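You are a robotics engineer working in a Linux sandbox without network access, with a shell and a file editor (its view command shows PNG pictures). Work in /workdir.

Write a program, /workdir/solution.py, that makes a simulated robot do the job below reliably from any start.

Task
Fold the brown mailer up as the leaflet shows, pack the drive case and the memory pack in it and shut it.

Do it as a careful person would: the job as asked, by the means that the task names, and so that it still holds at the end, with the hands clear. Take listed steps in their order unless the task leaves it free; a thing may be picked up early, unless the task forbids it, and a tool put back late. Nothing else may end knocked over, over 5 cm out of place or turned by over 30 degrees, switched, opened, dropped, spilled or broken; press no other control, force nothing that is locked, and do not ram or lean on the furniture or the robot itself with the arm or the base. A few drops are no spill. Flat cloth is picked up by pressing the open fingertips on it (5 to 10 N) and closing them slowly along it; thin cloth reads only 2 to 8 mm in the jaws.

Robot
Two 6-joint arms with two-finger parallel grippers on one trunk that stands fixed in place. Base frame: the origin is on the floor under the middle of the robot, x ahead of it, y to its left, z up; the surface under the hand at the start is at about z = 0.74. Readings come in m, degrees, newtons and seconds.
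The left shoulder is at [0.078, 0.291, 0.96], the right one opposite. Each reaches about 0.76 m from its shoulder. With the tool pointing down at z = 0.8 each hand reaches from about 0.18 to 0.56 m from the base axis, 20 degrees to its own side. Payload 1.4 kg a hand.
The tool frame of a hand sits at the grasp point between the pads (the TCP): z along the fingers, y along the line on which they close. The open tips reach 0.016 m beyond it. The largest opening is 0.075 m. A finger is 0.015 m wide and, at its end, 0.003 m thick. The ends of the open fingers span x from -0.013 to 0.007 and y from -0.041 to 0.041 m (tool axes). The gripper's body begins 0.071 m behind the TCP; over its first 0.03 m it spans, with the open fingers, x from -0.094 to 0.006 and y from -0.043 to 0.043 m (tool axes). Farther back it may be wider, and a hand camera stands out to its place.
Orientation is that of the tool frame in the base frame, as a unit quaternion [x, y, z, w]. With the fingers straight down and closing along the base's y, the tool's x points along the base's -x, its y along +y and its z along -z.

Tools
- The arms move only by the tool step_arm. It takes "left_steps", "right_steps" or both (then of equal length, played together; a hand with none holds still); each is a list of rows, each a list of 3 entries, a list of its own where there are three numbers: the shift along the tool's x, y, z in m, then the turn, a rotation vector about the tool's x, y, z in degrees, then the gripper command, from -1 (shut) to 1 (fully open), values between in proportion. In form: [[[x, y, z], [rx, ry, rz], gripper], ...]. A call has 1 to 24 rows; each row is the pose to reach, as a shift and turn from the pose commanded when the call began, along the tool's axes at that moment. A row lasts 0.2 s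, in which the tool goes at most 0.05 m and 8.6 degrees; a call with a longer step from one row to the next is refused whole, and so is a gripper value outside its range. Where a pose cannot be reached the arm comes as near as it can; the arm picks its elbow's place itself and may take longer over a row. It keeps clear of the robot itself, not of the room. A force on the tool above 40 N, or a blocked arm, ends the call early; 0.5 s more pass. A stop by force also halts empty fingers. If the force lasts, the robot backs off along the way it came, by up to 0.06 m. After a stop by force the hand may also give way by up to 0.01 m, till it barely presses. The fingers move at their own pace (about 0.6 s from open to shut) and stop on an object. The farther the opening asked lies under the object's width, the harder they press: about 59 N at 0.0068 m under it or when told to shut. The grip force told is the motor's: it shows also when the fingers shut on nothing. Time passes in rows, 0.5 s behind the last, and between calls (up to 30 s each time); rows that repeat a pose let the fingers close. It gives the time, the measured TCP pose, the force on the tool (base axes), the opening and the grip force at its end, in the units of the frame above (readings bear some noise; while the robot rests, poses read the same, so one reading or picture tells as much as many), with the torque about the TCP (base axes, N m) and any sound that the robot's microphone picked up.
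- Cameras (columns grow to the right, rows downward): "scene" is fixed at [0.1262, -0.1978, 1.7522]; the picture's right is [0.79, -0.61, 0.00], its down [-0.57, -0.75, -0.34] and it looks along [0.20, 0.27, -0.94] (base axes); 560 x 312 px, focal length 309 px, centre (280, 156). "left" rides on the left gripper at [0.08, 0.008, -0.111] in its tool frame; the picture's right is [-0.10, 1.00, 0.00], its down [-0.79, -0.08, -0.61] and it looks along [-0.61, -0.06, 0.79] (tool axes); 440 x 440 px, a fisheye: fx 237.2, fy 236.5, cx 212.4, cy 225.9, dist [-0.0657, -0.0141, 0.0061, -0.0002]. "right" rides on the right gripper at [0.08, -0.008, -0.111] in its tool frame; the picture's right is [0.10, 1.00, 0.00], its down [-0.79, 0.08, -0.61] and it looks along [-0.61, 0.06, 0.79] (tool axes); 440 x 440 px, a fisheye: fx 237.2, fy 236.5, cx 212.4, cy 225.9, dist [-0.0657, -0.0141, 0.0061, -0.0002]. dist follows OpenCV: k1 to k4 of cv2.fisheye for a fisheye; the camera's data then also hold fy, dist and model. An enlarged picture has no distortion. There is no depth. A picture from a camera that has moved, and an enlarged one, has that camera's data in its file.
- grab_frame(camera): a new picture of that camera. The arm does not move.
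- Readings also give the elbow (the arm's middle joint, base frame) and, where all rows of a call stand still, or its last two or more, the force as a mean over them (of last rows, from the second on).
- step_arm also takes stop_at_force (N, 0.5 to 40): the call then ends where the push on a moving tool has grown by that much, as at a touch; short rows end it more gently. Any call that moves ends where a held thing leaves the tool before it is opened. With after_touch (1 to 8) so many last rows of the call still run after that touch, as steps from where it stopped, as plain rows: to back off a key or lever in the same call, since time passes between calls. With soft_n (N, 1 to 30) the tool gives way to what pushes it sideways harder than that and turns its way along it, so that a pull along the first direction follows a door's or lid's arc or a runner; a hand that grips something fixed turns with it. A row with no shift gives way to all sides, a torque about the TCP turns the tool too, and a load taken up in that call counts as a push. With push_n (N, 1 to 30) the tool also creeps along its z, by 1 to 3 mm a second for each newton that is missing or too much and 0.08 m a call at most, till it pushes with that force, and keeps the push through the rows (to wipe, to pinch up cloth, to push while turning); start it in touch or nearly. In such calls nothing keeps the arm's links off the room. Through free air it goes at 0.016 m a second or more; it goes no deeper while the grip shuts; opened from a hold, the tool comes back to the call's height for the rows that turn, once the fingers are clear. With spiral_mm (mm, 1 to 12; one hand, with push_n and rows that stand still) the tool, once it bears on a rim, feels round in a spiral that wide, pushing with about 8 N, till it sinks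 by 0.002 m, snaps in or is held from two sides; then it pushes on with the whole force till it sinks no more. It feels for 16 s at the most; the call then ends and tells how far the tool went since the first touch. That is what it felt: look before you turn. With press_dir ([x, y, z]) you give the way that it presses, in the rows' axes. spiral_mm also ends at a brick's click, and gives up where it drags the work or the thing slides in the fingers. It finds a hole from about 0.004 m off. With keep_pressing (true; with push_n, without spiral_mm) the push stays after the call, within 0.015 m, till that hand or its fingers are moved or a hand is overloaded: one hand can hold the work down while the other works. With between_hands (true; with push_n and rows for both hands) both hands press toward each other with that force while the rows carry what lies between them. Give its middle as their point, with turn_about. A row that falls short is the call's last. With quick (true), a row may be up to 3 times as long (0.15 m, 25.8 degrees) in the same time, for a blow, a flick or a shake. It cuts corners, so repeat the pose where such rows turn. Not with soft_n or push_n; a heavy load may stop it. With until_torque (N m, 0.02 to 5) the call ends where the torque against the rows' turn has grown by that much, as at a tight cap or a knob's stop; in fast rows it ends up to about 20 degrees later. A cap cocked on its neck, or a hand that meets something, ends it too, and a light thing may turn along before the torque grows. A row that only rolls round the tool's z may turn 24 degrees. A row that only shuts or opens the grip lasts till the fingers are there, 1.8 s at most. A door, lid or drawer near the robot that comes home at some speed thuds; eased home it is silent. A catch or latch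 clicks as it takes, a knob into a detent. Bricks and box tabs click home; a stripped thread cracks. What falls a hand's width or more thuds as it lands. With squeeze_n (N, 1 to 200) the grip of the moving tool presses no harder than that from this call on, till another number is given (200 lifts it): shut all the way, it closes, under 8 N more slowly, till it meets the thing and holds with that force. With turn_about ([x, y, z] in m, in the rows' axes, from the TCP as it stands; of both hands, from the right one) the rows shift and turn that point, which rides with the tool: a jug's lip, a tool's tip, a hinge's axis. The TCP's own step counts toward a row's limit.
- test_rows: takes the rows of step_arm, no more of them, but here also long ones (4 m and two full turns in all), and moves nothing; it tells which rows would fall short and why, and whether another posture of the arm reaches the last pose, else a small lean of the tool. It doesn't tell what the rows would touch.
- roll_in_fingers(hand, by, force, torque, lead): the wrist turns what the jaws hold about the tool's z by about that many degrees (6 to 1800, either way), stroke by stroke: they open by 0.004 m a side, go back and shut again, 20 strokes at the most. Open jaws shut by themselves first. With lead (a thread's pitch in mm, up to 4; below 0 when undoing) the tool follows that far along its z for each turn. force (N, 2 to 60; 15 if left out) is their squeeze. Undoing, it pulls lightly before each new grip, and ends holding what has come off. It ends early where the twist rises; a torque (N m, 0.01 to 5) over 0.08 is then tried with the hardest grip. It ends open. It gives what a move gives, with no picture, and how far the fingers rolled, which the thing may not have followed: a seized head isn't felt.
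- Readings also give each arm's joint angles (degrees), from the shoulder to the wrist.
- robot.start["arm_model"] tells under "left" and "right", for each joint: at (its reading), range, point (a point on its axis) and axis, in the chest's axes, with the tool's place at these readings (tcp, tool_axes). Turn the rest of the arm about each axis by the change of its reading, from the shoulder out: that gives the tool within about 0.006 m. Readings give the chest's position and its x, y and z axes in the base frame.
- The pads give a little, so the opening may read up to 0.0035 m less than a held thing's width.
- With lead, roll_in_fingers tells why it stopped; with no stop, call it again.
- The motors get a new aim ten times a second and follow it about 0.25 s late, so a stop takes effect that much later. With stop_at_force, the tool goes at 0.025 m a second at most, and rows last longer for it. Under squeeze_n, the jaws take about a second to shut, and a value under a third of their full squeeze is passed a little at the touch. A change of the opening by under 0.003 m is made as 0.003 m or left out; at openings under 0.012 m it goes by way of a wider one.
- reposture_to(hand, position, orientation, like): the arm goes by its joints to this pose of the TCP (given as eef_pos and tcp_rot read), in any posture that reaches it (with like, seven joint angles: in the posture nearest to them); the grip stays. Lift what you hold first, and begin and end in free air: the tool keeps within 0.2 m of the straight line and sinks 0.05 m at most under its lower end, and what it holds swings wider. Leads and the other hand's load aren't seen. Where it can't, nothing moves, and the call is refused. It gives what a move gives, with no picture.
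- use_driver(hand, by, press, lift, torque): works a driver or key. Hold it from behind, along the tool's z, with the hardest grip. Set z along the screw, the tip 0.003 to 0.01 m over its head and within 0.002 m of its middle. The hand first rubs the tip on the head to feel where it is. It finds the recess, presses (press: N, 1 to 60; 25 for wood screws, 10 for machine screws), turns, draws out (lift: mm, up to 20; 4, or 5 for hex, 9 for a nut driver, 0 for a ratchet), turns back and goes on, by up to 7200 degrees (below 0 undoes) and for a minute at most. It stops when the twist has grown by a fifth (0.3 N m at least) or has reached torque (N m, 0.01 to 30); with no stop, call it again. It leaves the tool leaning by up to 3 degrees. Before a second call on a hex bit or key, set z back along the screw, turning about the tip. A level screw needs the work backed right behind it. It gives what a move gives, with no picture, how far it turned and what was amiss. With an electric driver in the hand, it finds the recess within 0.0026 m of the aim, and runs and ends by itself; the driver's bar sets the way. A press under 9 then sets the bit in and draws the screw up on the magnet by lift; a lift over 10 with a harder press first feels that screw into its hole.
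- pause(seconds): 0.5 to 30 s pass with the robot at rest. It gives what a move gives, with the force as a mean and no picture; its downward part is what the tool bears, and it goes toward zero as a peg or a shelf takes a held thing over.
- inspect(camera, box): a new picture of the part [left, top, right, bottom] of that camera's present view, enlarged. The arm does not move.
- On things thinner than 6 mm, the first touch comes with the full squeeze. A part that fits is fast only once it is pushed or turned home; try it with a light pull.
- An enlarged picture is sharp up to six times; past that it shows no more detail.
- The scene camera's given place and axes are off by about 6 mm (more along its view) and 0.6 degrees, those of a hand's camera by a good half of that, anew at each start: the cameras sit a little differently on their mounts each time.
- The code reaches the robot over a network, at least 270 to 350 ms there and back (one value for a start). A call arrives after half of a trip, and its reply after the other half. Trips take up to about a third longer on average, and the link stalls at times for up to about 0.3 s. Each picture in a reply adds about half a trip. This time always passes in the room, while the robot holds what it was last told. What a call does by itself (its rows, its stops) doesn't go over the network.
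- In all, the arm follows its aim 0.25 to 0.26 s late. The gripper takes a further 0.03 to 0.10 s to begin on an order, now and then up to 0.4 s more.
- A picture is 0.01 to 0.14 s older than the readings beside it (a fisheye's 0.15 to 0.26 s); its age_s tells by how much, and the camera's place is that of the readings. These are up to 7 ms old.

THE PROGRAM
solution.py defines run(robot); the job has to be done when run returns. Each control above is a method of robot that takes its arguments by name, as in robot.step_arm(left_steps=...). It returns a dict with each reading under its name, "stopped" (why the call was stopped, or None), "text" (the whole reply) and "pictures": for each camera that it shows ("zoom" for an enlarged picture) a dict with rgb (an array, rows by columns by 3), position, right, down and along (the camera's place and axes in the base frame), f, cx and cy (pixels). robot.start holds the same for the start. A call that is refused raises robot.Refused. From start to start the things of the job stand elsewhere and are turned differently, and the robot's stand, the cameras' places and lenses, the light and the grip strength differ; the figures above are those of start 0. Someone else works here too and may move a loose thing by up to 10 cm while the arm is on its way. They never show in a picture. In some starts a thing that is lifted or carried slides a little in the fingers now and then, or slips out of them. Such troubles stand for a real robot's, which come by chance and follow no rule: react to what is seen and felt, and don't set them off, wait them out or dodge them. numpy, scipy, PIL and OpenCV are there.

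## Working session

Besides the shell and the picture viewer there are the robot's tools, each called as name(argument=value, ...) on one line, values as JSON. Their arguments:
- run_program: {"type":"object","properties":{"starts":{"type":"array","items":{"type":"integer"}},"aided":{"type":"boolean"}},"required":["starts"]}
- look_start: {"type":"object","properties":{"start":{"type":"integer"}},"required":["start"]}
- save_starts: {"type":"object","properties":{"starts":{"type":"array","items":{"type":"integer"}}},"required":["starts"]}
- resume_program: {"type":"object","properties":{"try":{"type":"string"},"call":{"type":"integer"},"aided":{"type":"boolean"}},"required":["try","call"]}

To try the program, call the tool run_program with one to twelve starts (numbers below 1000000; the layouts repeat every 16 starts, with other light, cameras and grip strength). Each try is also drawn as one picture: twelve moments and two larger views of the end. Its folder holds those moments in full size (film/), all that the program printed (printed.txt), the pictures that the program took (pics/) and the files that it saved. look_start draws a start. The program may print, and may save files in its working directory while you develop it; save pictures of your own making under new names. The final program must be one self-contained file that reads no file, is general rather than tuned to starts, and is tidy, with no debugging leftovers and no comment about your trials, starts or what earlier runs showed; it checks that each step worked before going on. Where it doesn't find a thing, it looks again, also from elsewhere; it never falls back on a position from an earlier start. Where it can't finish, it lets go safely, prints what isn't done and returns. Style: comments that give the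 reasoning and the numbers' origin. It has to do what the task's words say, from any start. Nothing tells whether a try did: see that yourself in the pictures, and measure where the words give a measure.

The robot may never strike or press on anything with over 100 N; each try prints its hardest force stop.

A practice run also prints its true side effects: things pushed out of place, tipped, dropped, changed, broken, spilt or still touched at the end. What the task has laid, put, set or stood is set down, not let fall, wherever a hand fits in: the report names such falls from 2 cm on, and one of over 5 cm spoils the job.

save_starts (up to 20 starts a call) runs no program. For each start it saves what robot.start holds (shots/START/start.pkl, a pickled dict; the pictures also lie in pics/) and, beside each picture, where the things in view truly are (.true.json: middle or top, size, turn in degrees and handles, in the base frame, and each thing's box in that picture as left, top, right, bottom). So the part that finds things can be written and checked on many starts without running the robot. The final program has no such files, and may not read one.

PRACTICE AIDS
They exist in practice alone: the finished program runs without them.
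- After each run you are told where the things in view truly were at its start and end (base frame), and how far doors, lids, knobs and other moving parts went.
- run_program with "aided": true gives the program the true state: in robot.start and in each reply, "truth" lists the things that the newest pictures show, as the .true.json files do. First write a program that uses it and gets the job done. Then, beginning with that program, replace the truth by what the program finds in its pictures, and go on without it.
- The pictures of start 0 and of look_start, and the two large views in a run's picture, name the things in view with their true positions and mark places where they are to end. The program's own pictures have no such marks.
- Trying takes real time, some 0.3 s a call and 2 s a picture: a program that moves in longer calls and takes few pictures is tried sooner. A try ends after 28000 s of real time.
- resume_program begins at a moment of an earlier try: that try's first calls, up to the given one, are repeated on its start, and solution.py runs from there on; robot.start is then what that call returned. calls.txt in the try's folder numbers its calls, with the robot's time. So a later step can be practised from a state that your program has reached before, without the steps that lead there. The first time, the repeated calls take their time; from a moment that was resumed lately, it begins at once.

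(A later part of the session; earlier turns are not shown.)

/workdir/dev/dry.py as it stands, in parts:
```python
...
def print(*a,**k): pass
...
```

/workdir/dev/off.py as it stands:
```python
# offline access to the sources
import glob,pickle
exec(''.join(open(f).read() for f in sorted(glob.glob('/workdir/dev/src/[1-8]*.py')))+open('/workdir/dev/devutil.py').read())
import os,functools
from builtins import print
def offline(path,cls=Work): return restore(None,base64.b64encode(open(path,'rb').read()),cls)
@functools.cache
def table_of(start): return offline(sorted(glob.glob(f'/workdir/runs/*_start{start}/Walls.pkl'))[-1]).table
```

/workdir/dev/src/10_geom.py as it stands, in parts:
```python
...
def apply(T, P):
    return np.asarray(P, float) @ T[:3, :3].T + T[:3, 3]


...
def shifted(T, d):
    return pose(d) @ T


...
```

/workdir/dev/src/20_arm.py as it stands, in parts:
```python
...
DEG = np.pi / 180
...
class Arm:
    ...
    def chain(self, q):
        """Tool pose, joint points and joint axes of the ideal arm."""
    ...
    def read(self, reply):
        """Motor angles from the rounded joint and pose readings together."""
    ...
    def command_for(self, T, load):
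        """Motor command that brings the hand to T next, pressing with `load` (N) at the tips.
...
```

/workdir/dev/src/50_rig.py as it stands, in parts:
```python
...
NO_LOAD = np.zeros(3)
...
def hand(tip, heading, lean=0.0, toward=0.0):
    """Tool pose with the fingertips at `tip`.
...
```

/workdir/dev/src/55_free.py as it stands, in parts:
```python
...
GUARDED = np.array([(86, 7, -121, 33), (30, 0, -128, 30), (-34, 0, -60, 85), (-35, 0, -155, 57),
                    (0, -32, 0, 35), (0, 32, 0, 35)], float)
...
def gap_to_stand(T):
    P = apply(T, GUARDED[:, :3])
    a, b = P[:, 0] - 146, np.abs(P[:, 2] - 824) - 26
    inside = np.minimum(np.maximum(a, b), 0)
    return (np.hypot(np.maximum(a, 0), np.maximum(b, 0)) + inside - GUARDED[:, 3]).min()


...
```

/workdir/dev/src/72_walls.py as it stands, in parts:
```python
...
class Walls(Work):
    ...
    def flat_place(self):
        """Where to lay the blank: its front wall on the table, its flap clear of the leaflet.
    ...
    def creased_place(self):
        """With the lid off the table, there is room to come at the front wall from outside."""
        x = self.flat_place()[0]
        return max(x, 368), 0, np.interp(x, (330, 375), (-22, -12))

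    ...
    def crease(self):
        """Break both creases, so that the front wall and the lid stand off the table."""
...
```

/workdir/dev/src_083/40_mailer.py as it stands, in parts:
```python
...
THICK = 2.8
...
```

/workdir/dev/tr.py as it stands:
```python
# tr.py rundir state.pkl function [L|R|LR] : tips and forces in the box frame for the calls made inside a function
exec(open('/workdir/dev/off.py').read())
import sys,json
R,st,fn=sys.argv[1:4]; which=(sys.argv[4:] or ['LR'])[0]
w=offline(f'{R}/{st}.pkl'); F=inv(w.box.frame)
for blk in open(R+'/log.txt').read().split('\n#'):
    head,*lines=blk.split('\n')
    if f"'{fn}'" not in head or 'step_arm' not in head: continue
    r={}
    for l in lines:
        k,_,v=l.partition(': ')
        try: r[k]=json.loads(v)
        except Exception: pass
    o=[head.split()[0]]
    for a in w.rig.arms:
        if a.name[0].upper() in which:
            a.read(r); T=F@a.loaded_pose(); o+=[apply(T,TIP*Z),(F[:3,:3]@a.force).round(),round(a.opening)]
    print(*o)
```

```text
truly, parts that move: brown mailer right front ear turns from 90 (shut) to 0 (open) degrees: -0 at the start, -27.2 to 144.1 on the way, 89.5 at the end; brown mailer left inner wall turns from 90 (shut) to 0 (open) degrees: 0 at the start, 0 to 109.6 on the way, 97.5 at the end; brown mailer left wall top turns from 90 (shut) to 0 (open) degrees: 0 at the start, 0 to 97.6 on the way, 81.7 at the end; brown mailer front wall turns from 90 (shut) to 0 (open) degrees: 0 at the start, 0 to 146.1 on the way, 89.2 at the end; brown mailer right outer wall turns from 90 (shut) to 0 (open) degrees: -0 at the start, -0 to 90.4 on the way, 89.6 at the end; brown mailer left back ear turns from 90 (shut) to 0 (open) degrees: 0 at the start, -22.8 to 140.2 on the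 way, 89.5 at the end; brown mailer left outer wall turns from 90 (shut) to 0 (open) degrees: -0 at the start, -0.1 to 90.5 on the way, 89.6 at the end; brown mailer right wall top turns from 90 (shut) to 0 (open) degrees: 0 at the start, -0.1 to 99 on the way, 82.4 at the end
The mailer is folded, packed and shut.

start 108: the program ran to its end; ended at 1055 s after 556 calls; force stops 0; side effects: memory pack broken; picture: runs/085_start108/film.png
truly, at the start (base frame, m): brown mailer middle [0.459, -0.015, 0.741], turned -79.0 degrees; drive case middle [0.56, 0.254, 0.748], turned -172.0 degrees; brown mailer inside top [0.462, -0.014, 0.743], turned -79.0 degrees; memory pack middle [0.519, -0.3, 0.748], turned -61.0 degrees; brown mailer left inner wall middle [0.422, 0.173, 0.741], turned to 0.0 degrees (shut 90.0, open 0.0); brown mailer right inner wall middle [0.495, -0.202, 0.741], turned to 0.0 degrees (shut 90.0, open 0.0); brown mailer right front ear middle [0.398, -0.142, 0.741], turned to -0.0 degrees (shut 90.0, open 0.0); brown mailer left wall top middle [0.429, 0.14, 0.741], turned to 0.0 degrees (shut 90.0, open 0.0); brown mailer right wall top middle [0.488, -0.17, 0.741], turned to 0.0 degrees (shut 90.0, open 0.0)
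truly, at the end (base frame, m): brown mailer left wall top middle [0.441, 0.092, 0.803], turned to 78.1 degrees (shut 90.0, open 0.0); brown mailer right wall top middle [0.439, -0.089, 0.803], turned to 79.8 degrees (shut 90.0, open 0.0); brown mailer left outer wall middle [0.441, 0.095, 0.772], turned to 89.7 degrees (shut 90.0, open 0.0); brown mailer left lid wing middle [0.44, 0.084, 0.783], turned to 88.9 degrees (shut 90.0, open 0.0); brown mailer left inner wall middle [0.441, 0.088, 0.774], turned to 101.0 degrees (shut 90.0, open 0.0); brown mailer right outer wall middle [0.439, -0.092, 0.772], turned to 89.6 degrees (shut 90.0, open 0.0); brown mailer right lid wing middle [0.438, -0.081, 0.783], turned to 88.9 degrees (shut 90.0, open 0.0); brown mailer right inner wall middle [0.439, -0.085, 0.774], turned to 99.4 degrees (shut 90.0, open 0.0); brown mailer lid middle [0.44, 0.002, 0.805], turned to 86.1 degrees (shut 90.0, open 0.0); brown mailer tuck flap middle [0.388, 0.002, 0.78], turned to 93.4 degrees (shut 90.0, open 0.0); brown mailer front wall middle [0.385, 0.002, 0.772], turned to 89.3 degrees (shut 90.0, open 0.0); brown mailer back wall middle [0.493, 0.001, 0.772], turned to 91.2 degrees (shut 90.0, open 0.0)
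truly, parts that move: brown mailer left inner wall turns from 90 (shut) to 0 (open) degrees: 0 at the start, 0 to 112.3 on the way, 101 at the end; brown mailer right inner wall turns from 90 (shut) to 0 (open) degrees: 0 at the start, 0 to 107 on the way, 99.4 at the end; brown mailer right front ear turns from 90 (shut) to 0 (open) degrees: -0 at the start, -27.9 to 143.2 on the way, 89.7 at the end; brown mailer left wall top turns from 90 (shut) to 0 (open) degrees: 0 at the start, 0 to 79.5 on the way, 78.1 at the end; brown mailer right wall top turns from 90 (shut) to 0 (open) degrees: 0 at the start, 0 to 98.8 on the way, 79.8 at the end; brown mailer right outer wall turns from 90 (shut) to 0 (open) degrees: -0 at the start, -0 to 90.5 on the way, 89.6 at the end; brown mailer left front ear turns from 90 (shut) to 0 (open) degrees: -0 at the start, -27.9 to 142.2 on the way, 89.5 at the end; brown mailer left outer wall turns from 90 (shut) to 0 (open) degrees: -0 at the start, -0.1 to 90.4 on the way, 89.7 at the end
Trouble in packing the memory pack: something is in the right hand's way.
Trouble in packing the drive case: the drive case is not seen in the mailer.
Trouble in packing the drive case: the drive case was not found.
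Trouble in shutting the lid: the lid does not stay shut.
The mailer is folded, packed and shut.

start 109: the program ran to its end; ended at 860 s after 442 calls; force stops 0; side effects: none; picture: runs/085_start109/film.png
truly, at the start (base frame, m): brown mailer middle [0.335, 0.01, 0.741], turned -63.0 degrees; drive case middle [0.351, 0.369, 0.748], turned 11.0 degrees; brown mailer inside top [0.339, 0.012, 0.743], turned -63.0 degrees; memory pack middle [0.344, -0.303, 0.748], turned 70.0 degrees; brown mailer right wall top middle [0.406, -0.131, 0.741], turned to 0.0 degrees (shut 90.0, open 0.0); brown mailer right front ear middle [0.312, -0.129, 0.741], turned to -0.0 degrees (shut 90.0, open 0.0); brown mailer right inner wall middle [0.421, -0.161, 0.741], turned to 0.0 degrees (shut 90.0, open 0.0); brown mailer right outer wall middle [0.391, -0.101, 0.741], turned to -0.0 degrees (shut 90.0, open 0.0); brown mailer right back ear middle [0.461, -0.055, 0.741], turned to 0.0 degrees (shut 90.0, open 0.0); brown mailer front wall middle [0.26, -0.028, 0.741], turned to 0.0 degrees (shut 90.0, open 0.0); brown mailer left outer wall middle [0.28, 0.121, 0.741], turned to -0.0 degrees (shut 90.0, open 0.0); brown mailer left wall top middle [0.265, 0.151, 0.741], turned to 0.0 degrees (shut 90.0, open 0.0); brown mailer left inner wall middle [0.25, 0.181, 0.741], turned to 0.0 degrees (shut 90.0, open 0.0); brown mailer left back ear middle [0.359, 0.149, 0.741], turned to 0.0 degrees (shut 90.0, open 0.0); brown mailer left front ear middle [0.21, 0.074, 0.741], turned to -0.0 degrees (shut 90.0, open 0.0); brown mailer back wall middle [0.411, 0.048, 0.741], turned to -0.0 degrees (shut 90.0, open 0.0)
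truly, at the end (base frame, m): brown mailer left wall top middle [0.419, 0.098, 0.803], turned to 80.2 degrees (shut 90.0, open 0.0); brown mailer right wall top middle [0.421, -0.082, 0.803], turned to 85.6 degrees (shut 90.0, open 0.0); brown mailer left outer wall middle [0.419, 0.101, 0.772], turned to 89.6 degrees (shut 90.0, open 0.0); brown mailer right outer wall middle [0.421, -0.086, 0.772], turned to 89.6 degrees (shut 90.0, open 0.0); brown mailer left inner wall middle [0.419, 0.094, 0.774], turned to 99.0 degrees (shut 90.0, open 0.0); brown mailer left lid wing middle [0.42, 0.09, 0.778], turned to 89.0 degrees (shut 90.0, open 0.0); brown mailer right inner wall middle [0.421, -0.079, 0.773], turned to 94.7 degrees (shut 90.0, open 0.0); brown mailer right lid wing middle [0.422, -0.075, 0.778], turned to 88.2 degrees (shut 90.0, open 0.0); brown mailer lid middle [0.42, 0.008, 0.8], turned to 91.3 degrees (shut 90.0, open 0.0); brown mailer tuck flap middle [0.369, 0.007, 0.771], turned to 88.3 degrees (shut 90.0, open 0.0); brown mailer front wall middle [0.366, 0.007, 0.772], turned to 89.2 degrees (shut 90.0, open 0.0); brown mailer back wall middle [0.473, 0.009, 0.772], turned to 91.2 degrees (shut 90.0, open 0.0); mailer leaflet middle [0.732, 0.102, 0.873], turned -91.0 degrees; yellow plug middle [0.513, -0.633, 0.745], turned -90.0 degrees
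truly, parts that move: brown mailer right wall top turns from 90 (shut) to 0 (open) degrees: 0 at the start, -0.1 to 99.9 on the way, 85.6 at the end; brown mailer right front ear turns from 90 (shut) to 0 (open) degrees: -0 at the start, -25.9 to 141.9 on the way, 89.5 at the end; brown mailer right inner wall turns from 90 (shut) to 0 (open) degrees: 0 at the start, -0.1 to 111.5 on the way, 94.7 at the end; brown mailer right outer wall turns from 90 (shut) to 0 (open) degrees: -0 at the start, -0.7 to 90.4 on the way, 89.6 at the end; brown mailer right back ear turns from 90 (shut) to 0 (open) degrees: 0 at the start, -21.6 to 145.1 on the way, 89.5 at the end; brown mailer front wall turns from 90 (shut) to 0 (open) degrees: 0 at the start, 0 to 145.7 on the way, 89.2 at the end; brown mailer left outer wall turns from 90 (shut) to 0 (open) degrees: -0 at the start, -0.1 to 90.5 on the way, 89.6 at the end; brown mailer left wall top turns from 90 (shut) to 0 (open) degrees: 0 at the start, 0 to 95.3 on the way, 80.2 at the end
The mailer is folded, packed and shut.

start 111: the program ran to its end; ended at 352 s after 213 calls; force stops 0; side effects: none; picture: runs/085_start111/film.png
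truly, at the start (base frame, m): brown mailer middle [0.358, -0.137, 0.741], turned -48.0 degrees; drive case middle [0.315, 0.313, 0.748], turned -173.0 degrees; brown mailer inside top [0.361, -0.135, 0.743], turned -48.0 degrees; memory pack middle [0.293, -0.359, 0.748], turned 133.0 degrees; brown mailer left inner wall middle [0.23, 0.005, 0.741], turned to 0.0 degrees (shut 90.0, open 0.0); brown mailer left wall top middle [0.252, -0.02, 0.741], turned to 0.0 degrees (shut 90.0, open 0.0); brown mailer front wall middle [0.295, -0.193, 0.741], turned to 0.0 degrees (shut 90.0, open 0.0); brown mailer left outer wall middle [0.275, -0.045, 0.741], turned to -0.0 degrees (shut 90.0, open 0.0); brown mailer right front ear middle [0.372, -0.277, 0.741], turned to -0.0 degrees (shut 90.0, open 0.0); brown mailer left back ear middle [0.344, 0.003, 0.741], turned to 0.0 degrees (shut 90.0, open 0.0); brown mailer right outer wall middle [0.44, -0.23, 0.741], turned to -0.0 degrees (shut 90.0, open 0.0); brown mailer left front ear middle [0.22, -0.108, 0.741], turned to -0.0 degrees (shut 90.0, open 0.0); brown mailer right wall top middle [0.463, -0.255, 0.741], turned to 0.0 degrees (shut 90.0, open 0.0); brown mailer left lid wing middle [0.413, 0.052, 0.741], turned to 0.0 degrees (shut 90.0, open 0.0); brown mailer right inner wall middle [0.485, -0.28, 0.741], turned to 0.0 degrees (shut 90.0, open 0.0); brown mailer back wall middle [0.421, -0.081, 0.741], turned to -0.0 degrees (shut 90.0, open 0.0)
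truly, at the end (base frame, m): brown mailer middle [0.318, -0.016, 0.742], turned -120.0 degrees; drive case middle [0.315, 0.313, 0.748], turned -173.0 degrees; brown mailer inside top [0.322, -0.018, 0.743], turned -120.0 degrees; memory pack middle [0.293, -0.359, 0.748], turned 133.0 degrees; brown mailer right lid wing middle [0.411, -0.19, 0.742], turned to 0.0 degrees (shut 90.0, open 0.0); brown mailer left inner wall middle [0.414, 0.149, 0.742], turned to 0.0 degrees (shut 90.0, open 0.0); brown mailer right back ear middle [0.333, -0.156, 0.742], turned to 0.0 degrees (shut 90.0, open 0.0); brown mailer left wall top middle [0.397, 0.121, 0.742], turned to 0.0 degrees (shut 90.0, open 0.0); brown mailer left outer wall middle [0.38, 0.091, 0.742], turned to -0.0 degrees (shut 90.0, open 0.0); brown mailer lid middle [0.463, -0.1, 0.742], turned to -0.0 degrees (shut 90.0, open 0.0); brown mailer tuck flap middle [0.532, -0.139, 0.742], turned to 0.0 degrees (shut 90.0, open 0.0); brown mailer left front ear middle [0.303, 0.124, 0.742], turned to 0.0 degrees (shut 90.0, open 0.0); brown mailer right wall top middle [0.239, -0.153, 0.742], turned to 0.6 degrees (shut 90.0, open 0.0); brown mailer right inner wall middle [0.223, -0.182, 0.742], turned to -0.0 degrees (shut 90.0, open 0.0); brown mailer right outer wall middle [0.256, -0.124, 0.742], turned to 0.0 degrees (shut 90.0, open 0.0); brown mailer back wall middle [0.392, -0.058, 0.742], turned to 0.0 degrees (shut 90.0, open 0.0)
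truly, parts that move: brown mailer left inner wall turns from 90 (shut) to 0 (open) degrees: 0 at the start, 0 to 0 on the way, 0 at the end; brown mailer left wall top turns from 90 (shut) to 0 (open) degrees: 0 at the start, 0 to 0 on the way, 0 at the end; brown mailer front wall turns from 90 (shut) to 0 (open) degrees: 0 at the start, 0 to 0.1 on the way, 0 at the end; brown mailer left outer wall turns from 90 (shut) to 0 (open) degrees: -0 at the start, -0 to 0.1 on the way, -0 at the end; brown mailer right front ear turns from 90 (shut) to 0 (open) degrees: -0 at the start, -0 to -0 on the way, 0 at the end; brown mailer left back ear turns from 90 (shut) to 0 (open) degrees: 0 at the start, 0 to 0.1 on the way, 0.1 at the end; brown mailer right outer wall turns from 90 (shut) to 0 (open) degrees: -0 at the start, -0 to -0 on the way, 0 at the end; brown mailer left front ear turns from 90 (shut) to 0 (open) degrees: -0 at the start, -0 to -0 on the way, 0 at the end
Trouble in creasing the front and back wall: right hand out of reach, approached as far as the arm can: row 14 (row 14: the arm would meet the robot's body; short by 0.01 m and 2.0 degrees).
Trouble in creasing the front and back wall: the mailer could not be slid into place.
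Trouble in creasing the front and back wall: right hand out of reach, approached as far as the arm can: row 7 (row 7: the arm would meet the robot's body; short by 0.007 m and 1.0 degrees).
Trouble in creasing the front and back wall: right hand out of reach, approached as far as the arm can: row 14 (row 14: the arm would meet the robot's body; short by 0.02 m and 3.0 degrees).
Not done: creasing the front and back wall, standing the front wall up, standing the back wall up, folding the left ears in, closing the left side, folding the right ears in, closing the right side, checking the sides, packing the memory pack, packing the drive case, folding the flap, folding the left wing, folding the right wing, shutting the lid.

start 114: the program ran to its end; ended at 1129 s after 568 calls; force stops 0; side effects: none; picture: runs/085_start114/film.png
truly, at the start (base frame, m): brown mailer middle [0.499, -0.13, 0.741], turned 33.0 degrees; drive case middle [0.515, 0.312, 0.748], turned -113.0 degrees; brown mailer inside top [0.497, -0.127, 0.743], turned 33.0 degrees; memory pack middle [0.518, -0.355, 0.748], turned -94.0 degrees; brown mailer tuck flap middle [0.363, 0.076, 0.741], turned to -0.0 degrees (shut 90.0, open 0.0); brown mailer lid middle [0.407, 0.01, 0.741], turned to -0.0 degrees (shut 90.0, open 0.0); brown mailer left lid wing middle [0.32, -0.048, 0.741], turned to 0.0 degrees (shut 90.0, open 0.0); brown mailer right lid wing middle [0.494, 0.068, 0.741], turned to 0.0 degrees (shut 90.0, open 0.0); brown mailer back wall middle [0.452, -0.059, 0.741], turned to -0.0 degrees (shut 90.0, open 0.0); brown mailer left back ear middle [0.358, -0.123, 0.741], turned to 0.0 degrees (shut 90.0, open 0.0); brown mailer right back ear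 middle [0.548, 0.002, 0.741], turned to 0.0 degrees (shut 90.0, open 0.0); brown mailer left outer wall middle [0.396, -0.198, 0.741], turned to -0.0 degrees (shut 90.0, open 0.0); brown mailer right outer wall middle [0.603, -0.062, 0.741], turned to -0.0 degrees (shut 90.0, open 0.0); brown mailer left inner wall middle [0.34, -0.235, 0.741], turned to 0.0 degrees (shut 90.0, open 0.0); brown mailer left wall top middle [0.367, -0.217, 0.741], turned to 0.0 degrees (shut 90.0, open 0.0); brown mailer left front ear middle [0.45, -0.262, 0.741], turned to -0.0 degrees (shut 90.0, open 0.0)
truly, at the end (base frame, m): brown mailer middle [0.467, 0.011, 0.741], turned -109.0 degrees; memory pack middle [0.458, -0.038, 0.751], turned 165.0 degrees; brown mailer left lid wing middle [0.491, 0.09, 0.816], turned to 88.1 degrees (shut 90.0, open 0.0); brown mailer left wall top middle [0.496, 0.096, 0.803], turned to 80.4 degrees (shut 90.0, open 0.0); brown mailer right wall top middle [0.437, -0.074, 0.803], turned to 84.7 degrees (shut 90.0, open 0.0); brown mailer left outer wall middle [0.497, 0.099, 0.772], turned to 89.6 degrees (shut 90.0, open 0.0); brown mailer right lid wing middle [0.438, -0.066, 0.816], turned to 89.1 degrees (shut 90.0, open 0.0); brown mailer left inner wall middle [0.495, 0.093, 0.774], turned to 98.8 degrees (shut 90.0, open 0.0); brown mailer right outer wall middle [0.436, -0.077, 0.772], turned to 89.6 degrees (shut 90.0, open 0.0); brown mailer right inner wall middle [0.438, -0.071, 0.773], turned to 95.5 degrees (shut 90.0, open 0.0); brown mailer tuck flap middle [0.417, 0.028, 0.849], turned to 72.1 degrees (shut 90.0, open 0.0); brown mailer front wall middle [0.416, 0.028, 0.772], turned to 90.8 degrees (shut 90.0, open 0.0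); brown mailer lid middle [0.477, 0.007, 0.834], turned to 53.1 degrees (shut 90.0, open 0.0); brown mailer back wall middle [0.517, -0.006, 0.772], turned to 90.4 degrees (shut 90.0, open 0.0)
truly, parts that move: brown mailer tuck flap turns from 90 (shut) to 0 (open) degrees: -0 at the start, -1.4 to 124.2 on the way, 72.1 at the end; brown mailer lid turns from 90 (shut) to 0 (open) degrees: -0 at the start, -3.1 to 85.5 on the way, 53.1 at the end; brown mailer left lid wing turns from 90 (shut) to 0 (open) degrees: 0 at the start, 0 to 147.4 on the way, 88.1 at the end; brown mailer right lid wing turns from 90 (shut) to 0 (open) degrees: 0 at the start, 0 to 150 on the way, 89.1 at the end; brown mailer back wall turns from 90 (shut) to 0 (open) degrees: -0 at the start, -0.1 to 146.5 on the way, 90.4 at the end; brown mailer left back ear turns from 90 (shut) to 0 (open) degrees: 0 at the start, -24.2 to 138.3 on the way, 89.5 at the end; brown mailer right back ear turns from 90 (shut) to 0 (open) degrees: 0 at the start, -24.2 to 144.7 on the way, 89.5 at the end; brown mailer left outer wall turns from 90 (shut) to 0 (open) degrees: -0 at the start, -0.1 to 90.4 on the way, 89.6 at the end
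Trouble in shutting the lid: the lid does not stay shut.
Trouble in shutting the lid: the flap did not go in.
Trouble in shutting the lid: the flap did not go in.
Trouble in shutting the lid: the flap did not go in.
Not done: shutting the lid.
```

```bash
cd /workdir; sed -n '/--- pack_memory/,/--- fold_flap/p' runs/085_start108/out.txt | cut -c1-150; echo; sed -n '/--- pack_memory/,/--- fold_flap/p' runs/085_start114/out.txt | cut -c1-150
```

```text
--- pack_memory t=578 call 297
over memory pack [ 486.7 -356.3    9.6] 0.74 [-2.4  1.   0.4]
   memory pack 42.7 [  57.4 -360.3    1.9] [-1.  1.  1.] 
L25 Job.put+14 [422.5   3.3   1.1] err [-0.  -0.1 -0.1]  q 0.89 | 
   over [  0.5 -30.8  25.2] [-1.  0.  0.] 
   down [  1.3 -27.9   6. ] [-1. -1.  7.] 
heard: crack
Trouble in packing the memory pack: something is in the right hand's way.
  TROUBLE at ['pack_memory', 'settle'] call 325
L26 Job.lies_inside+4 [427.2   2.3   1.3] err [-0.1 -0.1 -0.1]  q 0.77 | 
  in box memory pack [  7.  -24.4   7.2] 0.751 0
  in box drive case [150.3 234.1 108.2] 0.748 0
inside [  6.6 -24.    8.7] 0.6 [-0.  -0.   0.7]
--- pack_drive t=649 call 337
over drive case [570.5 240.6 -70.5] 0.85 [ 2.4 -1.5 -0.8]
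   drive case 37.699999999999996 [146.2 234.7  -1. ] [-3. -1.  0.] 
L27 Job.put+14 [427.3   2.2   1.5] err [-0.  -0.2  0. ]  q 0.74 | 
   over [11.4 24.9 28.7] [ 1. -1. -3.] back=89
   down [13.3 23.  21.8] [-1.  2.  5.] 
L28 Job.lies_inside+4 [427.    2.1   1.3] err [-0.4 -0.1 -0.1]  q 0.76 | 
  in box memory pack [  7.5 -25.    7.9] 0.751 0
  in box drive case [ -3.4  28.3 -82.1] 0.761 11
inside [ 16.  -24.8   6.7] 0.47 [ 20.4 -52.8  88.7]
Trouble in packing the drive case: the drive case is not seen in the mailer.
  TROUBLE at ['pack_drive'] call 375
L29 Job.lies_inside+4 [427.2   2.7   1.2] err [-0.2  0.5 -0.2]  q 0.81 | 
  in box memory pack [  7.5 -25.    7.9] 0.751 0
  in box drive case [ -4.4  29.3 -82.1] 0.761 11
inside [ -4.3  32.5 -81.2] 0.46 [0.  3.7 0.7]
search drive case [ 684.7 -308.2  -48.8] 0.28
search drive case [692.  227.2  75. ] 0.27
search drive case [ 432.4 -166.7   23. ] 0.27
search drive case [482.5 126.7  30. ] 0.25
search drive case [ 481.3 -107.3   10. ] 0.25
Trouble in packing the drive case: the drive case was not found.
  TROUBLE at ['pack_drive', 'fell_inside'] call 400
L30 Job.lies_inside+4 [427.    1.9   1.3] err [-0.6 -0.3  0.1]  q 0.75 | 
  in box memory pack [  7.4 -24.9   8. ] 0.751 0
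  in box drive case [ -4.7  29.3 -82. ] 0.761 11
inside [ -2.1  30.9 -79.3] 0.78 [2.  1.3 2.7]
--- fold_flap t=779 call 412

--- pack_memory t=647 call 313
over memory pack [ 511.  -368.7    9. ] 0.73 [-1.7  0.4 -0.6]
   memory pack 42.9 [  89.1 -375.1    2.9] [-1. -1.  2.] 
L29 Job.put+14 [421.6   4.8   0.3] err [ 0.8  0.  -0.1]  q 0.91 | 
   over [  3.2 -27.5  28.6] [ 2.  2. -1.] 
   down [  3.3 -28.    6.7] [-1. -0.  5.] topR=80
L30 Job.lies_inside+4 [421.7  -2.4   0.9] err [-0.2 -0.4  0.1]  q 0.83 | 
  in box memory pack [   6.8  -50.2 -174.8] 0.751 0
  in box drive case [ 98.6 343.1 170.2] 0.748 0
inside [  6.8 -48.2   4.6] 0.86 [ 0.6  0.5 -0.1]
--- pack_drive t=713 call 350
over drive case [518.  342.1 -10. ] 0.77 [ 0.3 -0.8 -0.6]
   drive case 37.699999999999996 [ 99.7 342.5  -1.9] [ 0.  0. -0.] 
L31 Job.put+14 [421.8  -2.2   1.1] err [-0.1  0.   0.3]  q 0.73 | 
   over [12.3 26.8 30.8] [ 0. -2. -1.] 
   down [12.3 25.2 14.9] [-1.  2.  5.] 
L32 Job.lies_inside+4 [421.7  -2.4   0.7] err [-0.4  0.6  0.1]  q 0.85 | 
  in box memory pack [   6.1  -49.2 -175.2] 0.751 0
  in box drive case [ 5.3 22.8 90.8] 0.76 10
inside [  6.9  22.5 -88. ] 0.58 [1.4 0.1 1.1]
--- fold_flap t=769 call 386
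```

```bash
cd /workdir && cut -c1-170 runs/085_start111/out.txt | head -24
```

```text
l 291 l 284 l 297 l 294 l 295 l 204 l 250 r 244 r 326 r 291 r 299 r 291 r 275 r 287 calibration [ 356.3 -138.2   41.7] [0.8 0.8 1.1 1.  1.  1. ] 3.6
confirm [-0.7  1.2  0.1] 306
scene 279 [ 2.5  3.9 -2.4  0.5  0.2 -0.3]
confirm [-1.1  0.9  0.2] 361
scene 298 [ 2.5  4.9 -2.6  0.5  0.2 -0.3]
G [-1.3 -1.  -0.2]
--- make_room t=74 call 42
search memory pack [ 291.6 -357.7  -47. ] 0.8
search drive case [314.8 309.4   7. ] 0.81
--- crease t=74 call 44
L1 Job.slide+6 [324.9 -38.4   3.9] err [-1.9  0.3  0.1]  q 0.95 | 
L2 Job.slide+6 [327.7  -9.8 -18.3] err [-2.4  0.1 -0. ]  q 0.94 | 
L3 Job.slide+6 [329.7  -3.6 -24.7] err [-2.4 -0.1  0.3]  q 0.95 | 
L4 Job.slide+6 [328.7  -2.3 -27.3] err [-2.2 -0.4  0.1]  q 0.96 | 
stopped: right hand out of reach, approached as far as the arm can: row 14 (row 14: the arm would meet the robot's body; short by 0.01 m and 2.0 degrees)
Trouble in creasing the front and back wall: right hand out of reach, approached as far as the arm can: row 14 (row 14: the arm would meet the robot's body; short by 0.01
  TROUBLE at ['crease', 'hold_floor', 'come_down', 'move'] call 72
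stopped: right hand out of reach, approached as far as the arm can: row 1 (row 1: the arm would meet the robot's body; short by 0.007 m and 1.0 degrees)
stopped: right hand out of reach, approached as far as the arm can: row 1 (row 1: the arm would meet the robot's body; short by 0.006 m and 0.0 degrees)
L5 Job.review+2 [306.9 -30.8 -25.5] err [-1.2 -2.  -0. ] front:2 back:0(+0) innerL:-3(-3) q 0.93 | 
L6 Job.slide+6 [307.8 -24.3 -26.4] err [-1.9  0.   0.1]  q 0.89 | 
L7 Job.slide+6 [309.8 -21.3 -27. ] err [-2.2 -0.1  0. ]  q 0.9 | 
L8 Job.slide+6 [311.7 -18.1 -27.8] err [-2.2 -0.1  0.2]  q 0.9 | 
L9 Job.slide+6 [313.7 -15.4 -28.4] err [-2.  0. -0.]  q 0.91 | 
```

```bash
cd /workdir && export OMP_NUM_THREADS=1; python3 dev/tr.py runs/085_start108 pack_memory pack_memory R; grep -n -B22 "heard: crack" runs/085_start108/log.txt | grep "#\|right_\(open\|grip\|ft_f\)\|heard" | cut -c1-200; python3 dev/tr.py runs/085_start100 pack_memory pack_memory R | tail -12;  for s in 100 101 102 104 106 107 109; do sed -n '/--- pack_memory/,/--- fold_flap/p' runs/085_start$s/out.txt | grep "   over\|down\|in box" | cut -c1-60 | awk 'NR!=4' | tr -s ' ' | tr '\n' '|'; echo; done
```

```text
298 [  55.7 -361.1   54.5] [ 0.  1. -0.] 75
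300 [  54.2 -361.9    2.1] [-1. -1.  4.] 75
301 [  51.7 -360.6    0.3] [-5.  0.  4.] 75
302 [  56.6 -361.1    1.2] [-2.  0.  3.] 75
303 [  56.7 -361.5    1.3] [-1.  0. -0.] 54
304 [  57.  -361.     1.7] [-1. -0.  1.] 43
305 [  57.4 -360.3    1.9] [-1.  1.  1.] 43
306 [  50.9 -360.    13.2] [-0.  0. -2.] 43
307 [-12.  -18.   89.6] [-2. -2.  0.] 43
311 [ -1.2 -17.3  69.5] [-0.  0. -0.] 43
312 [  1.5 -18.4  69.9] [ 1.  1. -1.] 43
313 [ -0.7 -20.1  69.1] [-0. -0. -1.] 43
314 [  3.3 -17.6  75.5] [ 0.  0. -1.] 43
315 [  0.1 -20.8  37.5] [ 1. -0.  1.] 43
316 [  1.8 -18.1  38.9] [ 1.  1. -1.] 43
317 [ -1.5 -20.1  37.6] [-0. -0. -1.] 43
318 [  3.  -16.3  40.7] [ 1.  1. -1.] 43
319 [ -0.  -30.   26.3] [ 1. -0.  0.] 43
320 [  2.2 -28.8  27.3] [ 0.  0. -0.] 43
321 [  0.1 -32.6  26.8] [-1. -2. -1.] 43
322 [  0.5 -30.7  25.9] [-1.  0.  0.] 43
323 [  1.1 -28.1   5.9] [-1. -1.  7.] 43
324 [ -1.2 -31.1  21.5] [-0. -0. -2.] 51
325 [ 12.6 -10.   24.2] [1. 3. 4.] 38
332 [  -9.7 -235.2  108.3] [-0. -1.  1.] 54
4744-#325 step_arm ['send', 'move', 'pack_memory', 'succeeds', 'do', 'run'] [('right_steps', 15)]
4756-right_ft_force: [0.9, 2.7, 3.8]
4758-right_opening: 0.0382
4759-right_grip_force: 53.4
4765:heard: crack
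302 [  2.6 -16.2  39.8] [-0.  0. -1.] 43
303 [  2.2 -27.5  28.8] [ 0. -0.  0.] 43
304 [  2.9 -27.5  27.6] [ 3.  2. -1.] 43
305 [  4.  -25.8  28.3] [ 1.  1. -1.] 43
306 [  3.  -26.7  28. ] [ 1. -1. -1.] 43
307 [  2.3 -26.3   6.3] [ 1. -0.  4.] 43
308 [  2.2 -26.3  25.6] [-0.  1. -0.] 51
309 [  3.9 -25.8   9.3] [ 2.  2. -1.] 0
310 [  4.5 -29.8  10.6] [ 2.  2. -1.] 0
311 [-22.6 -17.   87.2] [2. 2. 0.] 0
312 [-30.7  32.6  97.3] [-3. -3. -1.] 75
317 [  -6.5 -231.6  108.1] [-2.  1.  1.] 75
 over [ 3.8 -29.4 27.4] [ 1. -1. -1.] | down [ 3.4 -28.7 6.4] [ 1. -0. 4.] | in box memory pack [ 2.1 -51. -176.4] 0.751 0| over [ 9.7 28.9 27.7] [ 0. -0. -2.] | down [ 6.3 29.4 8.2] [-2. 3. 4.] | in box memory pack [ 1.3 -49.6 -176.5] 0.751 0| in box drive case [ 7. 26.3 90.5] 0.751 0|
 over [ 4.4 -26.8 29.1] [ 2. 3. -0.] | down [ 2.5 -29.6 6.9] [-1. -0. 3.] | in box memory pack [ 7.6 -53.3 5.2] 0.751 0| over [10.3 27.8 27.8] [ 0. -1. -2.] | down [ 9.4 27.5 7.6] [-1. 2. 2.] | in box memory pack [ 7.3 -51.3 5. ] 0.751 0| in box drive case [ 9.6 25.6 90. ] 0.751 0|
 over [ 2.7 -30.1 28.4] [-0. -1. 0.] | down [ 1.8 -28.2 6.9] [-0. -1. 8.] | in box memory pack [ 6.6 -53.7 -173.8] 0.751 0| over [10.3 27.7 28.5] [ 1. 0. -2.] | down [ 8.7 25.8 7.4] [-1. 2. 2.] | in box memory pack [ 6.9 -54.3 -175. ] 0.751 0| in box drive case [12.2 22.6 90. ] 0.751 0|
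 over [ 2.8 -28.9 28.3] [-1. 0. -2.] | down [ 1.8 -30.5 9.9] [-3. -1. 8.] | in box memory pack [ 2.6 -53.2 -174.9] 0.751 0| over [12.8 25.4 30.4] [ 0. -1. -2.] | down [10.8 26.3 10.2] [-2. 2. 4.] | in box memory pack [ 1.9 -52.5 -175.2] 0.751 0| in box drive case [ 9.5 24.4 -89.2] 0.751 0|
 over [ 2.1 -29.8 26.6] [-1. 1. -0.] | down [ 3.2 -27.9 6.2] [-0. -1. 7.] | in box memory pack [ 5.7 -52.9 5.2] 0.751 0| over [ 9.5 27.4 29.1] [-0. -0. 0.] | down [ 7.3 24.7 8.4] [-0. 1. 4.] | in box memory pack [ 5.8 -51.7 4.1] 0.751 0| in box drive case [ 7. 24.3 -89.9] 0.751 0|
 over [ 1.5 -29. 28.1] [ 2. 1. -0.] | down [ 2.4 -28.7 6. ] [-1. -1. 7.] | in box memory pack [ 6.1 -53.4 5.6] 0.751 0| over [10.5 27.2 28.2] [-1. 0. -2.] | down [ 9.2 25.4 9.1] [-1. 1. 3.] | in box memory pack [ 6.3 -52.5 4.5] 0.751 0| in box drive case [ 8. 22.5 -89.5] 0.751 0|
 over [ 1.7 -30. 26. ] [ 2. 1. -1.] | down [ 1.3 -30.1 5.7] [-0. -0. 3.] | in box memory pack [ 8.3 -51.6 6. ] 0.751 0| over [ 9. 29.8 27.8] [-3. 1. -1.] | down [ 8.6 25.3 9.7] [-1. 2. 3.] | in box memory pack [ 7.9 -51.6 4.8] 0.751 0| in box drive case [ 7.5 23.4 -89.2] 0.751 0|
```

```bash
cd /workdir && for s in 100 101 102 104 106 107 108 109 114; do echo -n "$s: "; grep "^search\|^over\|^shift" runs/085_start$s/out.txt | head -8| sed 's/memory pack/M/;s/drive case/D/;s/\] 0\.\([0-9]*\).*/] \1/;s/\.[0-9]//g' | tr -s ' ' | tr '\n' '|'; echo; done; grep -h "heard" runs/085_*/out.txt | sort | uniq -c;  grep -h "stopped" runs/085_*/out.txt | cut -c1-60 | sort | uniq -c; grep -h " way " runs/085_*/out.txt | head
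```

```text
100: search M [ 531 -315. 78] 83|search D [373 338 -44] 74|shift M [ 531 -315. 78] [ 500. -368. 10.]|over M [ 534. -316 79. ] 72|shift D [373 338 -44] [368. 364. -10.]|over D [376. 340 -44] 81|over M [ 499 -369. 9] 74|over D [367. 363 -10] 78|
101: search M [ 489 -405 39. ] 81|search D [485 329 67. ] 8|shift D [485 329 67. ] [488. 364. -10.]|over D [487 333. 65] 86|over M [ 489 -404 39. ] 71|over D [487. 363 -10] 77|
102: search M [ 419. -373. 8.] 62|search D [398. 230. -89] 83|shift D [398. 230. -89] [308. 292. -10.]|over D [493. 225 -87] 63|over D [493 230 -87] 72|over M [ 418 -377 8] 74|over D [307 291 -10] 71|
104: search M [ 541 -397 -35. ] 84|search D [531 298 56. ] 76|shift D [531 298 56. ] [536. 340. -10.]|over D [536 303 56] 85|over M [ 540 -401 -34] 76|over D [531 339 -9] 78|
106: search M [ 402. -260 80. ] 75|search D [351 386 -5] 76|shift M [ 402. -260 80. ] [ 320. -284. 70.]|over M [ 401 -261 79] 73|over M [ 316 -285 69] 75|over D [355 388 -5] 8|
107: search M [ 418. -350 -37] 79|search D [446 318 46. ] 74|shift D [446 318 46. ] [452. 364. -10.]|over D [447 319 44] 84|over M [ 418 -350. -37] 77|over D [451 363 -9] 8|
108: search M [ 503 -295 -61. ] 82|search D [537 255 8] 79|shift M [ 503 -295 -61. ] [ 488. -356. 10.]|over M [ 505 -292 -60] 79|shift D [537 255 8] [572. 244. -70.]|over D [544. 257 8. ] 75|over M [ 486 -356 9] 74|over D [570 240 -70] 85|
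109: search M [ 343 -305 69. ] 72|search D [353 363 11. ] 81|shift M [ 343 -305 69. ] [ 332. -320. 10.]|over M [ 341 -306. 69. ] 74|over M [ 330 -320 10] 73|over D [352 365 11. ] 81|
114: search M [ 507 -350. -94. ] 83|search D [502. 313 68. ] 79|shift M [ 507 -350. -94. ] [ 512. -368. 10.]|over M [ 509 -350 86] 71|shift D [502. 313 68. ] [524. 340. -10.]|over D [503 312 66] 86|over M [ 511. -368 9. ] 73|over D [518. 342 -10. ] 77|
     18 heard: click, click
      1 heard: crack
      8 stopped: right hand out of reach, approached as far as the a
      4 stopped: stopped in row 1 (right hand): the held thing left 
      6 stopped: stopped in row 3 (left hand): the held thing left t
      4 stopped: stopped in row 3 (right hand): the held thing left 
      way right 21 -3.9 [ -70 -150  220]
      way right 18 -6.4 [ -70 -150  220]
      way right 18 -6.2 [ -70 -150  220]
```

```bash
cd /workdir && for s in 100 101 102 104 106 107 108 109 114; do echo -n "$s: "; sed -n '/--- close_sideL/,/--- let_stand/p' runs/085_start$s/out.txt | grep "^   deep\|^   shut\|^heard\|^   [1249] \[.* [12][0-9]\.\]" | sed 's/\[[^]]* \([-0-9.]*\) *\] \[[^]]*\]/z\1/;s/heard: click, click/CC/;s/inner/i/g;s/top/t/g' | tr -s ' ' | tr '\n' '|'; echo; done; sed -n '/--- close_sideL/,/--- fold_earsR/p' runs/085_start108/out.txt | cut -c1-130 | head -20; grep -h "crease+1[0-9] .*innerL" runs/085_*/out.txt | grep -o "innerL:.*"
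```

```text
100:  deep z17.3 tL=94| shut 8.4 z18.4 back=85 outerL=90 tL=71 iL=109| 1 z16.6 tL=78 iL=102|CC| 2 z16.3 | deep z18.5 iR=56| shut 8.4 z18.7 tL=80 iL=100 tR=73 iR=107|CC| 1 z17.6 tR=80 iR=100|
101:  deep z19.4 iL=55| shut 8.5 z20.6 tL=70 iL=110| 1 z19.5 tL=79 iL=102|CC| 2 z18.9 | deep z iR=55| shut 8.5 z tR=77 iR=104|CC| 1 z19.8 tR=81 iR=100|
102:  deep z16.4 beL=89 tL=98 iL=58| shut 8.4 z18.6 tL=71 iL=109| 1 z tL=75 iL=105| 2 z16.6 tL=78 iL=102|CC| 4 z17.2 | deep z17.7 iR=56| shut 8.4 z tR=68 iR=112| 1 z18.4 tR=73 iR=107| 2 z18.3 tR=76 iR=104|CC| 4 z18.2 tR=80 iR=101|
104:  deep z19.1 back=86 tL=98 iL=55| shut 8.4 z20.3 tL=70 iL=110| 1 z20.6 tL=79 iL=101|CC| 2 z20.5 | deep z17.1 back=88 iR=57| shut 8.4 z17.7 tR=74 iR=106| 1 z16.8 tR=78 iR=103|CC| 2 z16.8 tR=80 iR=101|
106:  deep z18.4 iL=56| shut 8.5 z19.5 tL=71 iL=109|CC| 1 z19.2 tL=80 iL=100| deep z18.8 iR=55| shut 8.5 z tR=73 iR=107|CC| 1 z tR=80 iR=100|
107:  deep z19.4 | shut 8.5 z21.2 back=86 tL=70 iL=110|CC| 1 z20.4 tL=81 iL=100| deep z17.8 iR=55| shut 8.5 z19.3 tR=74 iR=107|CC| 1 z18.2 tR=80 iR=100|
108:  deep z17.6 | shut 8.4 z tL=68 iL=112| 1 z17.3 | 2 z17.2 | 4 z16.9 tL=72 iL=108| 9 z16.5 tL=79 iL=101| deep z11.1 tL=77| shut 8.4 z11.8 iL=105| 1 z11.4 | 2 z iL=103| 4 z11.4 |CC| 9 z10.6 iL=101| deep z15.2 | shut 8.4 z16.8 tR=73 iR=107| 1 z15.7 tR=76 iR=104| 2 z tR=79 iR=102|CC| 4 z14.6 |
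109:  deep z17.6 | shut 8.4 z18.7 back=86 tL=69 iL=111| 1 z19.3 tL=77 iL=103|CC| 2 z19.3 tL=80 iL=101| deep z iR=58| shut 8.4 z16.4 tR=68 iR=112| 1 z16.3 tR=73 iR=107| 2 z16.4 tR=76 iR=104|CC| 4 z15.7 tR=80 iR=101|
114:  deep z19.7 back=85 tL=96 iL=57| shut 8.4 z21.3 tL=69 iL=111| 1 z20.2 tL=74 iL=107| 2 z19.4 tL=76 iL=104|CC| 4 z tL=80 iL=101| deep z16.4 | shut 8.4 z17.1 tR=68 iR=112| 1 z18.3 tR=72 iR=108| 2 z18.1 tR=75 iR=105| 4 z17.9 tR=78 iR=102|CC|
--- close_sideL t=400 call 199
L16 Job.review+2 [416.4  -0.1   0.4] err [-0.1  0.6 -0.1] back:88(+1) innerL:6 q 0.9 | back=87
L17 Job.close_side+17 [417.6 -10.6  -0.8] err [ 0.4 -1.  -0.1] outerL:85(+3) q 0.66 | feL=89 beL=88 outerL=83 innerL=15
   up [-27.   89.5  84.1] [ 1.  2. -1.] front=91 back=85 outerL=90 topL=9
   0 [-28.2  81.1  81.8] [1. 4. 4.] topL=18 innerL=27
   3 [-27.4  76.1  76.5] [3. 3. 2.] topL=35 innerL=31
   6 [-27.9  72.1  67.4] [1. 2. 2.] topL=61
   9 [-27.4  71.9  63.8] [1. 2. 5.] topL=68 innerL=37
   12 [-27.7  74.   55.6] [-2.  2.  6.] topL=71 innerL=60
stopped: stopped in row 3 (left hand): the held thing left the tool; the commanded pose is now the measured one
   15 [-26.1  79.3  48.4] [-1.  2.  4.] innerL=85
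   deep [-23.2  96.9  17.6] [-1.  1.  2.] 
   shut 8.4 [-20.7  88.6  18. ] [ 3. -2.  3.] topL=68 innerL=112
   1 [-21.5  89.4  17.3] [-0. -1. 19.] 
   2 [-21.6  89.9  17.2] [ 0. -1. 18.] 
   4 [-22.2  90.   16.9] [-0.  0. 19.] topL=72 innerL=108
   6 [-22.4  89.9  16.9] [-1.  0. 20.] topL=74 innerL=106
   9 [-22.5  91.4  16.5] [ 1.  1. 20.] topL=79 innerL=101
   deep [-27.3  98.6  11.1] [-2.  2.  0.] topL=77
   shut 8.4 [-25.5  90.   11.8] [ 2. -1.  1.] innerL=105
innerL:13(+3) q 0.94 | topL=6 innerL=10
innerL:13(+2) q 0.89 | topL=5 innerL=11
innerL:15(+3) q 0.93 | topL=6 innerL=12
innerL:12(+0) q 0.9 | topL=3 innerL=11
innerL:14(+1) q 0.9 | topL=4 innerL=14
innerL:13(+2) q 0.92 | topL=5 innerL=11
innerL:13(+4) q 0.91 | topL=6 innerL=9
innerL:13(-0) q 0.91 | topL=4 innerL=13
innerL:15(+3) q 0.88 | topL=6 innerL=12
```

```bash
cd /workdir && export OMP_NUM_THREADS=1; cat > /tmp/t.py <<'EOF'
exec(open('/workdir/dev/off.py').read())
w=offline('runs/085_start111/crease.pkl'); print(w.flat_place(),w.creased_place())
def g(side,spot,h,l,t,f):
    arm=w.arm[side]; arm.aim=arm.home.copy(); T=w.box.hand(side,(*spot,THICK),h,l,t); arm.command_for(shifted(T,20*Z),NO_LOAD); q,m=arm.command_for(T,-f*Z); C=arm.chain(q)[0]
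    P=apply(C,GUARDED[:,:3]); return round(gap_to_stand(C)),P[0].round(),P[3].round(),(q/DEG).round(),round(m)
w.box.place=np.array([328.7,-2.3,-27.3])
for a in (((8,15),-20,20,-80,20),((8,15),-20,20,-100,20),((8,15),-45,20,-100,20),((8,15),-70,20,-110,20),((8,15),-90,20,-110,20),((25,0),-20,20,-100,20),((20,0),-70,20,-110,20)): print(a,g(-1,*a))
print(g(1,w.FRONT_SPOT,-88,28,-55,20),g(1,(-10, 0), -90, 25, -80, 16))
w.box.place=np.array([356,0,-24]); print(g(-1,(20, 15), -30, 30, -90, 24),g(1,(0, 145), 0, 32, -73, 24))
for a in (((20, 15), -30, 30, -105, 24),((20, 15), -45, 30, -105, 24)): print(a,g(-1,*a))
EOF
python3 /tmp/t.py; grep -h "stand_front+\|review" runs/085_*/out.txt | grep "front:[23]" | cut -c1-60
```

```text
(330, 0, np.float64(-29.875)) (368, 0, np.float64(-22.0))
((8, 15), -20, 20, -80, 20) (-1, array([178., -70., 826.]), array([296., -89., 867.]), array([ 41.,  38., 124.,  14.,  91.,  46.]), 0)
((8, 15), -20, 20, -100, 20) (18, array([197., -72., 831.]), array([316., -94., 863.]), array([ 38.,  41., 120.,  16.,  86.,  43.]), 0)
((8, 15), -45, 20, -100, 20) (21, array([ 200., -109.,  829.]), array([317., -79., 867.]), array([ 40.,  41., 117.,  17.,  85.,  21.]), 0)
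((8, 15), -70, 20, -110, 20) (50, array([ 229., -142.,  827.]), array([321., -68., 868.]), array([ 41.,  43., 114.,  20.,  81.,  -3.]), 0)
((8, 15), -90, 20, -110, 20) (70, array([ 249., -161.,  824.]), array([311., -62., 871.]), array([ 44.,  42., 115.,  20.,  80., -20.]), 0)
((25, 0), -20, 20, -100, 20) (39, array([218., -66., 827.]), array([338., -88., 858.]), array([ 36.,  44., 114.,  19.,  85.,  42.]), 0)
((20, 0), -70, 20, -110, 20) (66, array([ 245., -134.,  823.]), array([338., -60., 864.]), array([ 41.,  46., 108.,  23.,  81.,  -4.]), 0)
(-3, array([284., 257., 810.]), array([242., 160., 879.]), array([ 39.,  25., 146.,   6.,  73., -72.]), 0) (62, array([359., 152., 803.]), array([315.,  58., 875.]), array([ 44.,  42., 113.,  26.,  70., -71.]), 0)
(22, array([ 201., -122.,  810.]), array([ 322., -120.,  844.]), array([ 33.,  43., 123.,   9.,  83.,  27.]), 0) (160, array([339., 265., 797.]), array([449., 217., 835.]), array([ 12.,  57.,  94.,  32.,  70., -15.]), 0)
((20, 15), -30, 30, -105, 24) (48, array([ 227., -121.,  811.]), array([ 350., -120.,  840.]), array([ 31.,  47., 115.,  14.,  78.,  24.]), 0)
((20, 15), -45, 30, -105, 24) (52, array([ 231., -143.,  809.]), array([ 348., -113.,  843.]), array([ 32.,  47., 115.,  15.,  78.,  11.]), 0)
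L8 Job.review+2 [382.6   6.8 -10.6] err [-1.7  0.9 -0.1] fro
L8 Job.review+2 [387.4   8.5  -9.5] err [-0.6  1.8 -0.1] fro
L8 Job.review+2 [382.    6.7 -11.7] err [-1.6 -0.1 -0.6] fro
L9 Job.review+2 [418.6   1.9  -9.4] err [0.2 0.6 0.2] front:
L9 Job.review+2 [363.    2.5 -19.6] err [-2.2  0.7 -0.4] fro
L9 Job.review+2 [384.5   8.3  -9.2] err [-1.7  0.3 -0.5] fro
L8 Job.review+2 [400.8   9.4  -9.2] err [-0.7  3.4 -0.5] fro
L9 Job.review+2 [366.9  -0.5 -20. ] err [-2.  -0.4 -0.4] fro
L5 Job.review+2 [306.9 -30.8 -25.5] err [-1.2 -2.  -0. ] fro
L18 Job.review+2 [323.3  -6.6 -31.6] err [-1.2 -0.7 -0.3] fr
L12 Job.review+2 [384.4   7.9  -8.4] err [-0.   1.3 -0.1] fr
```

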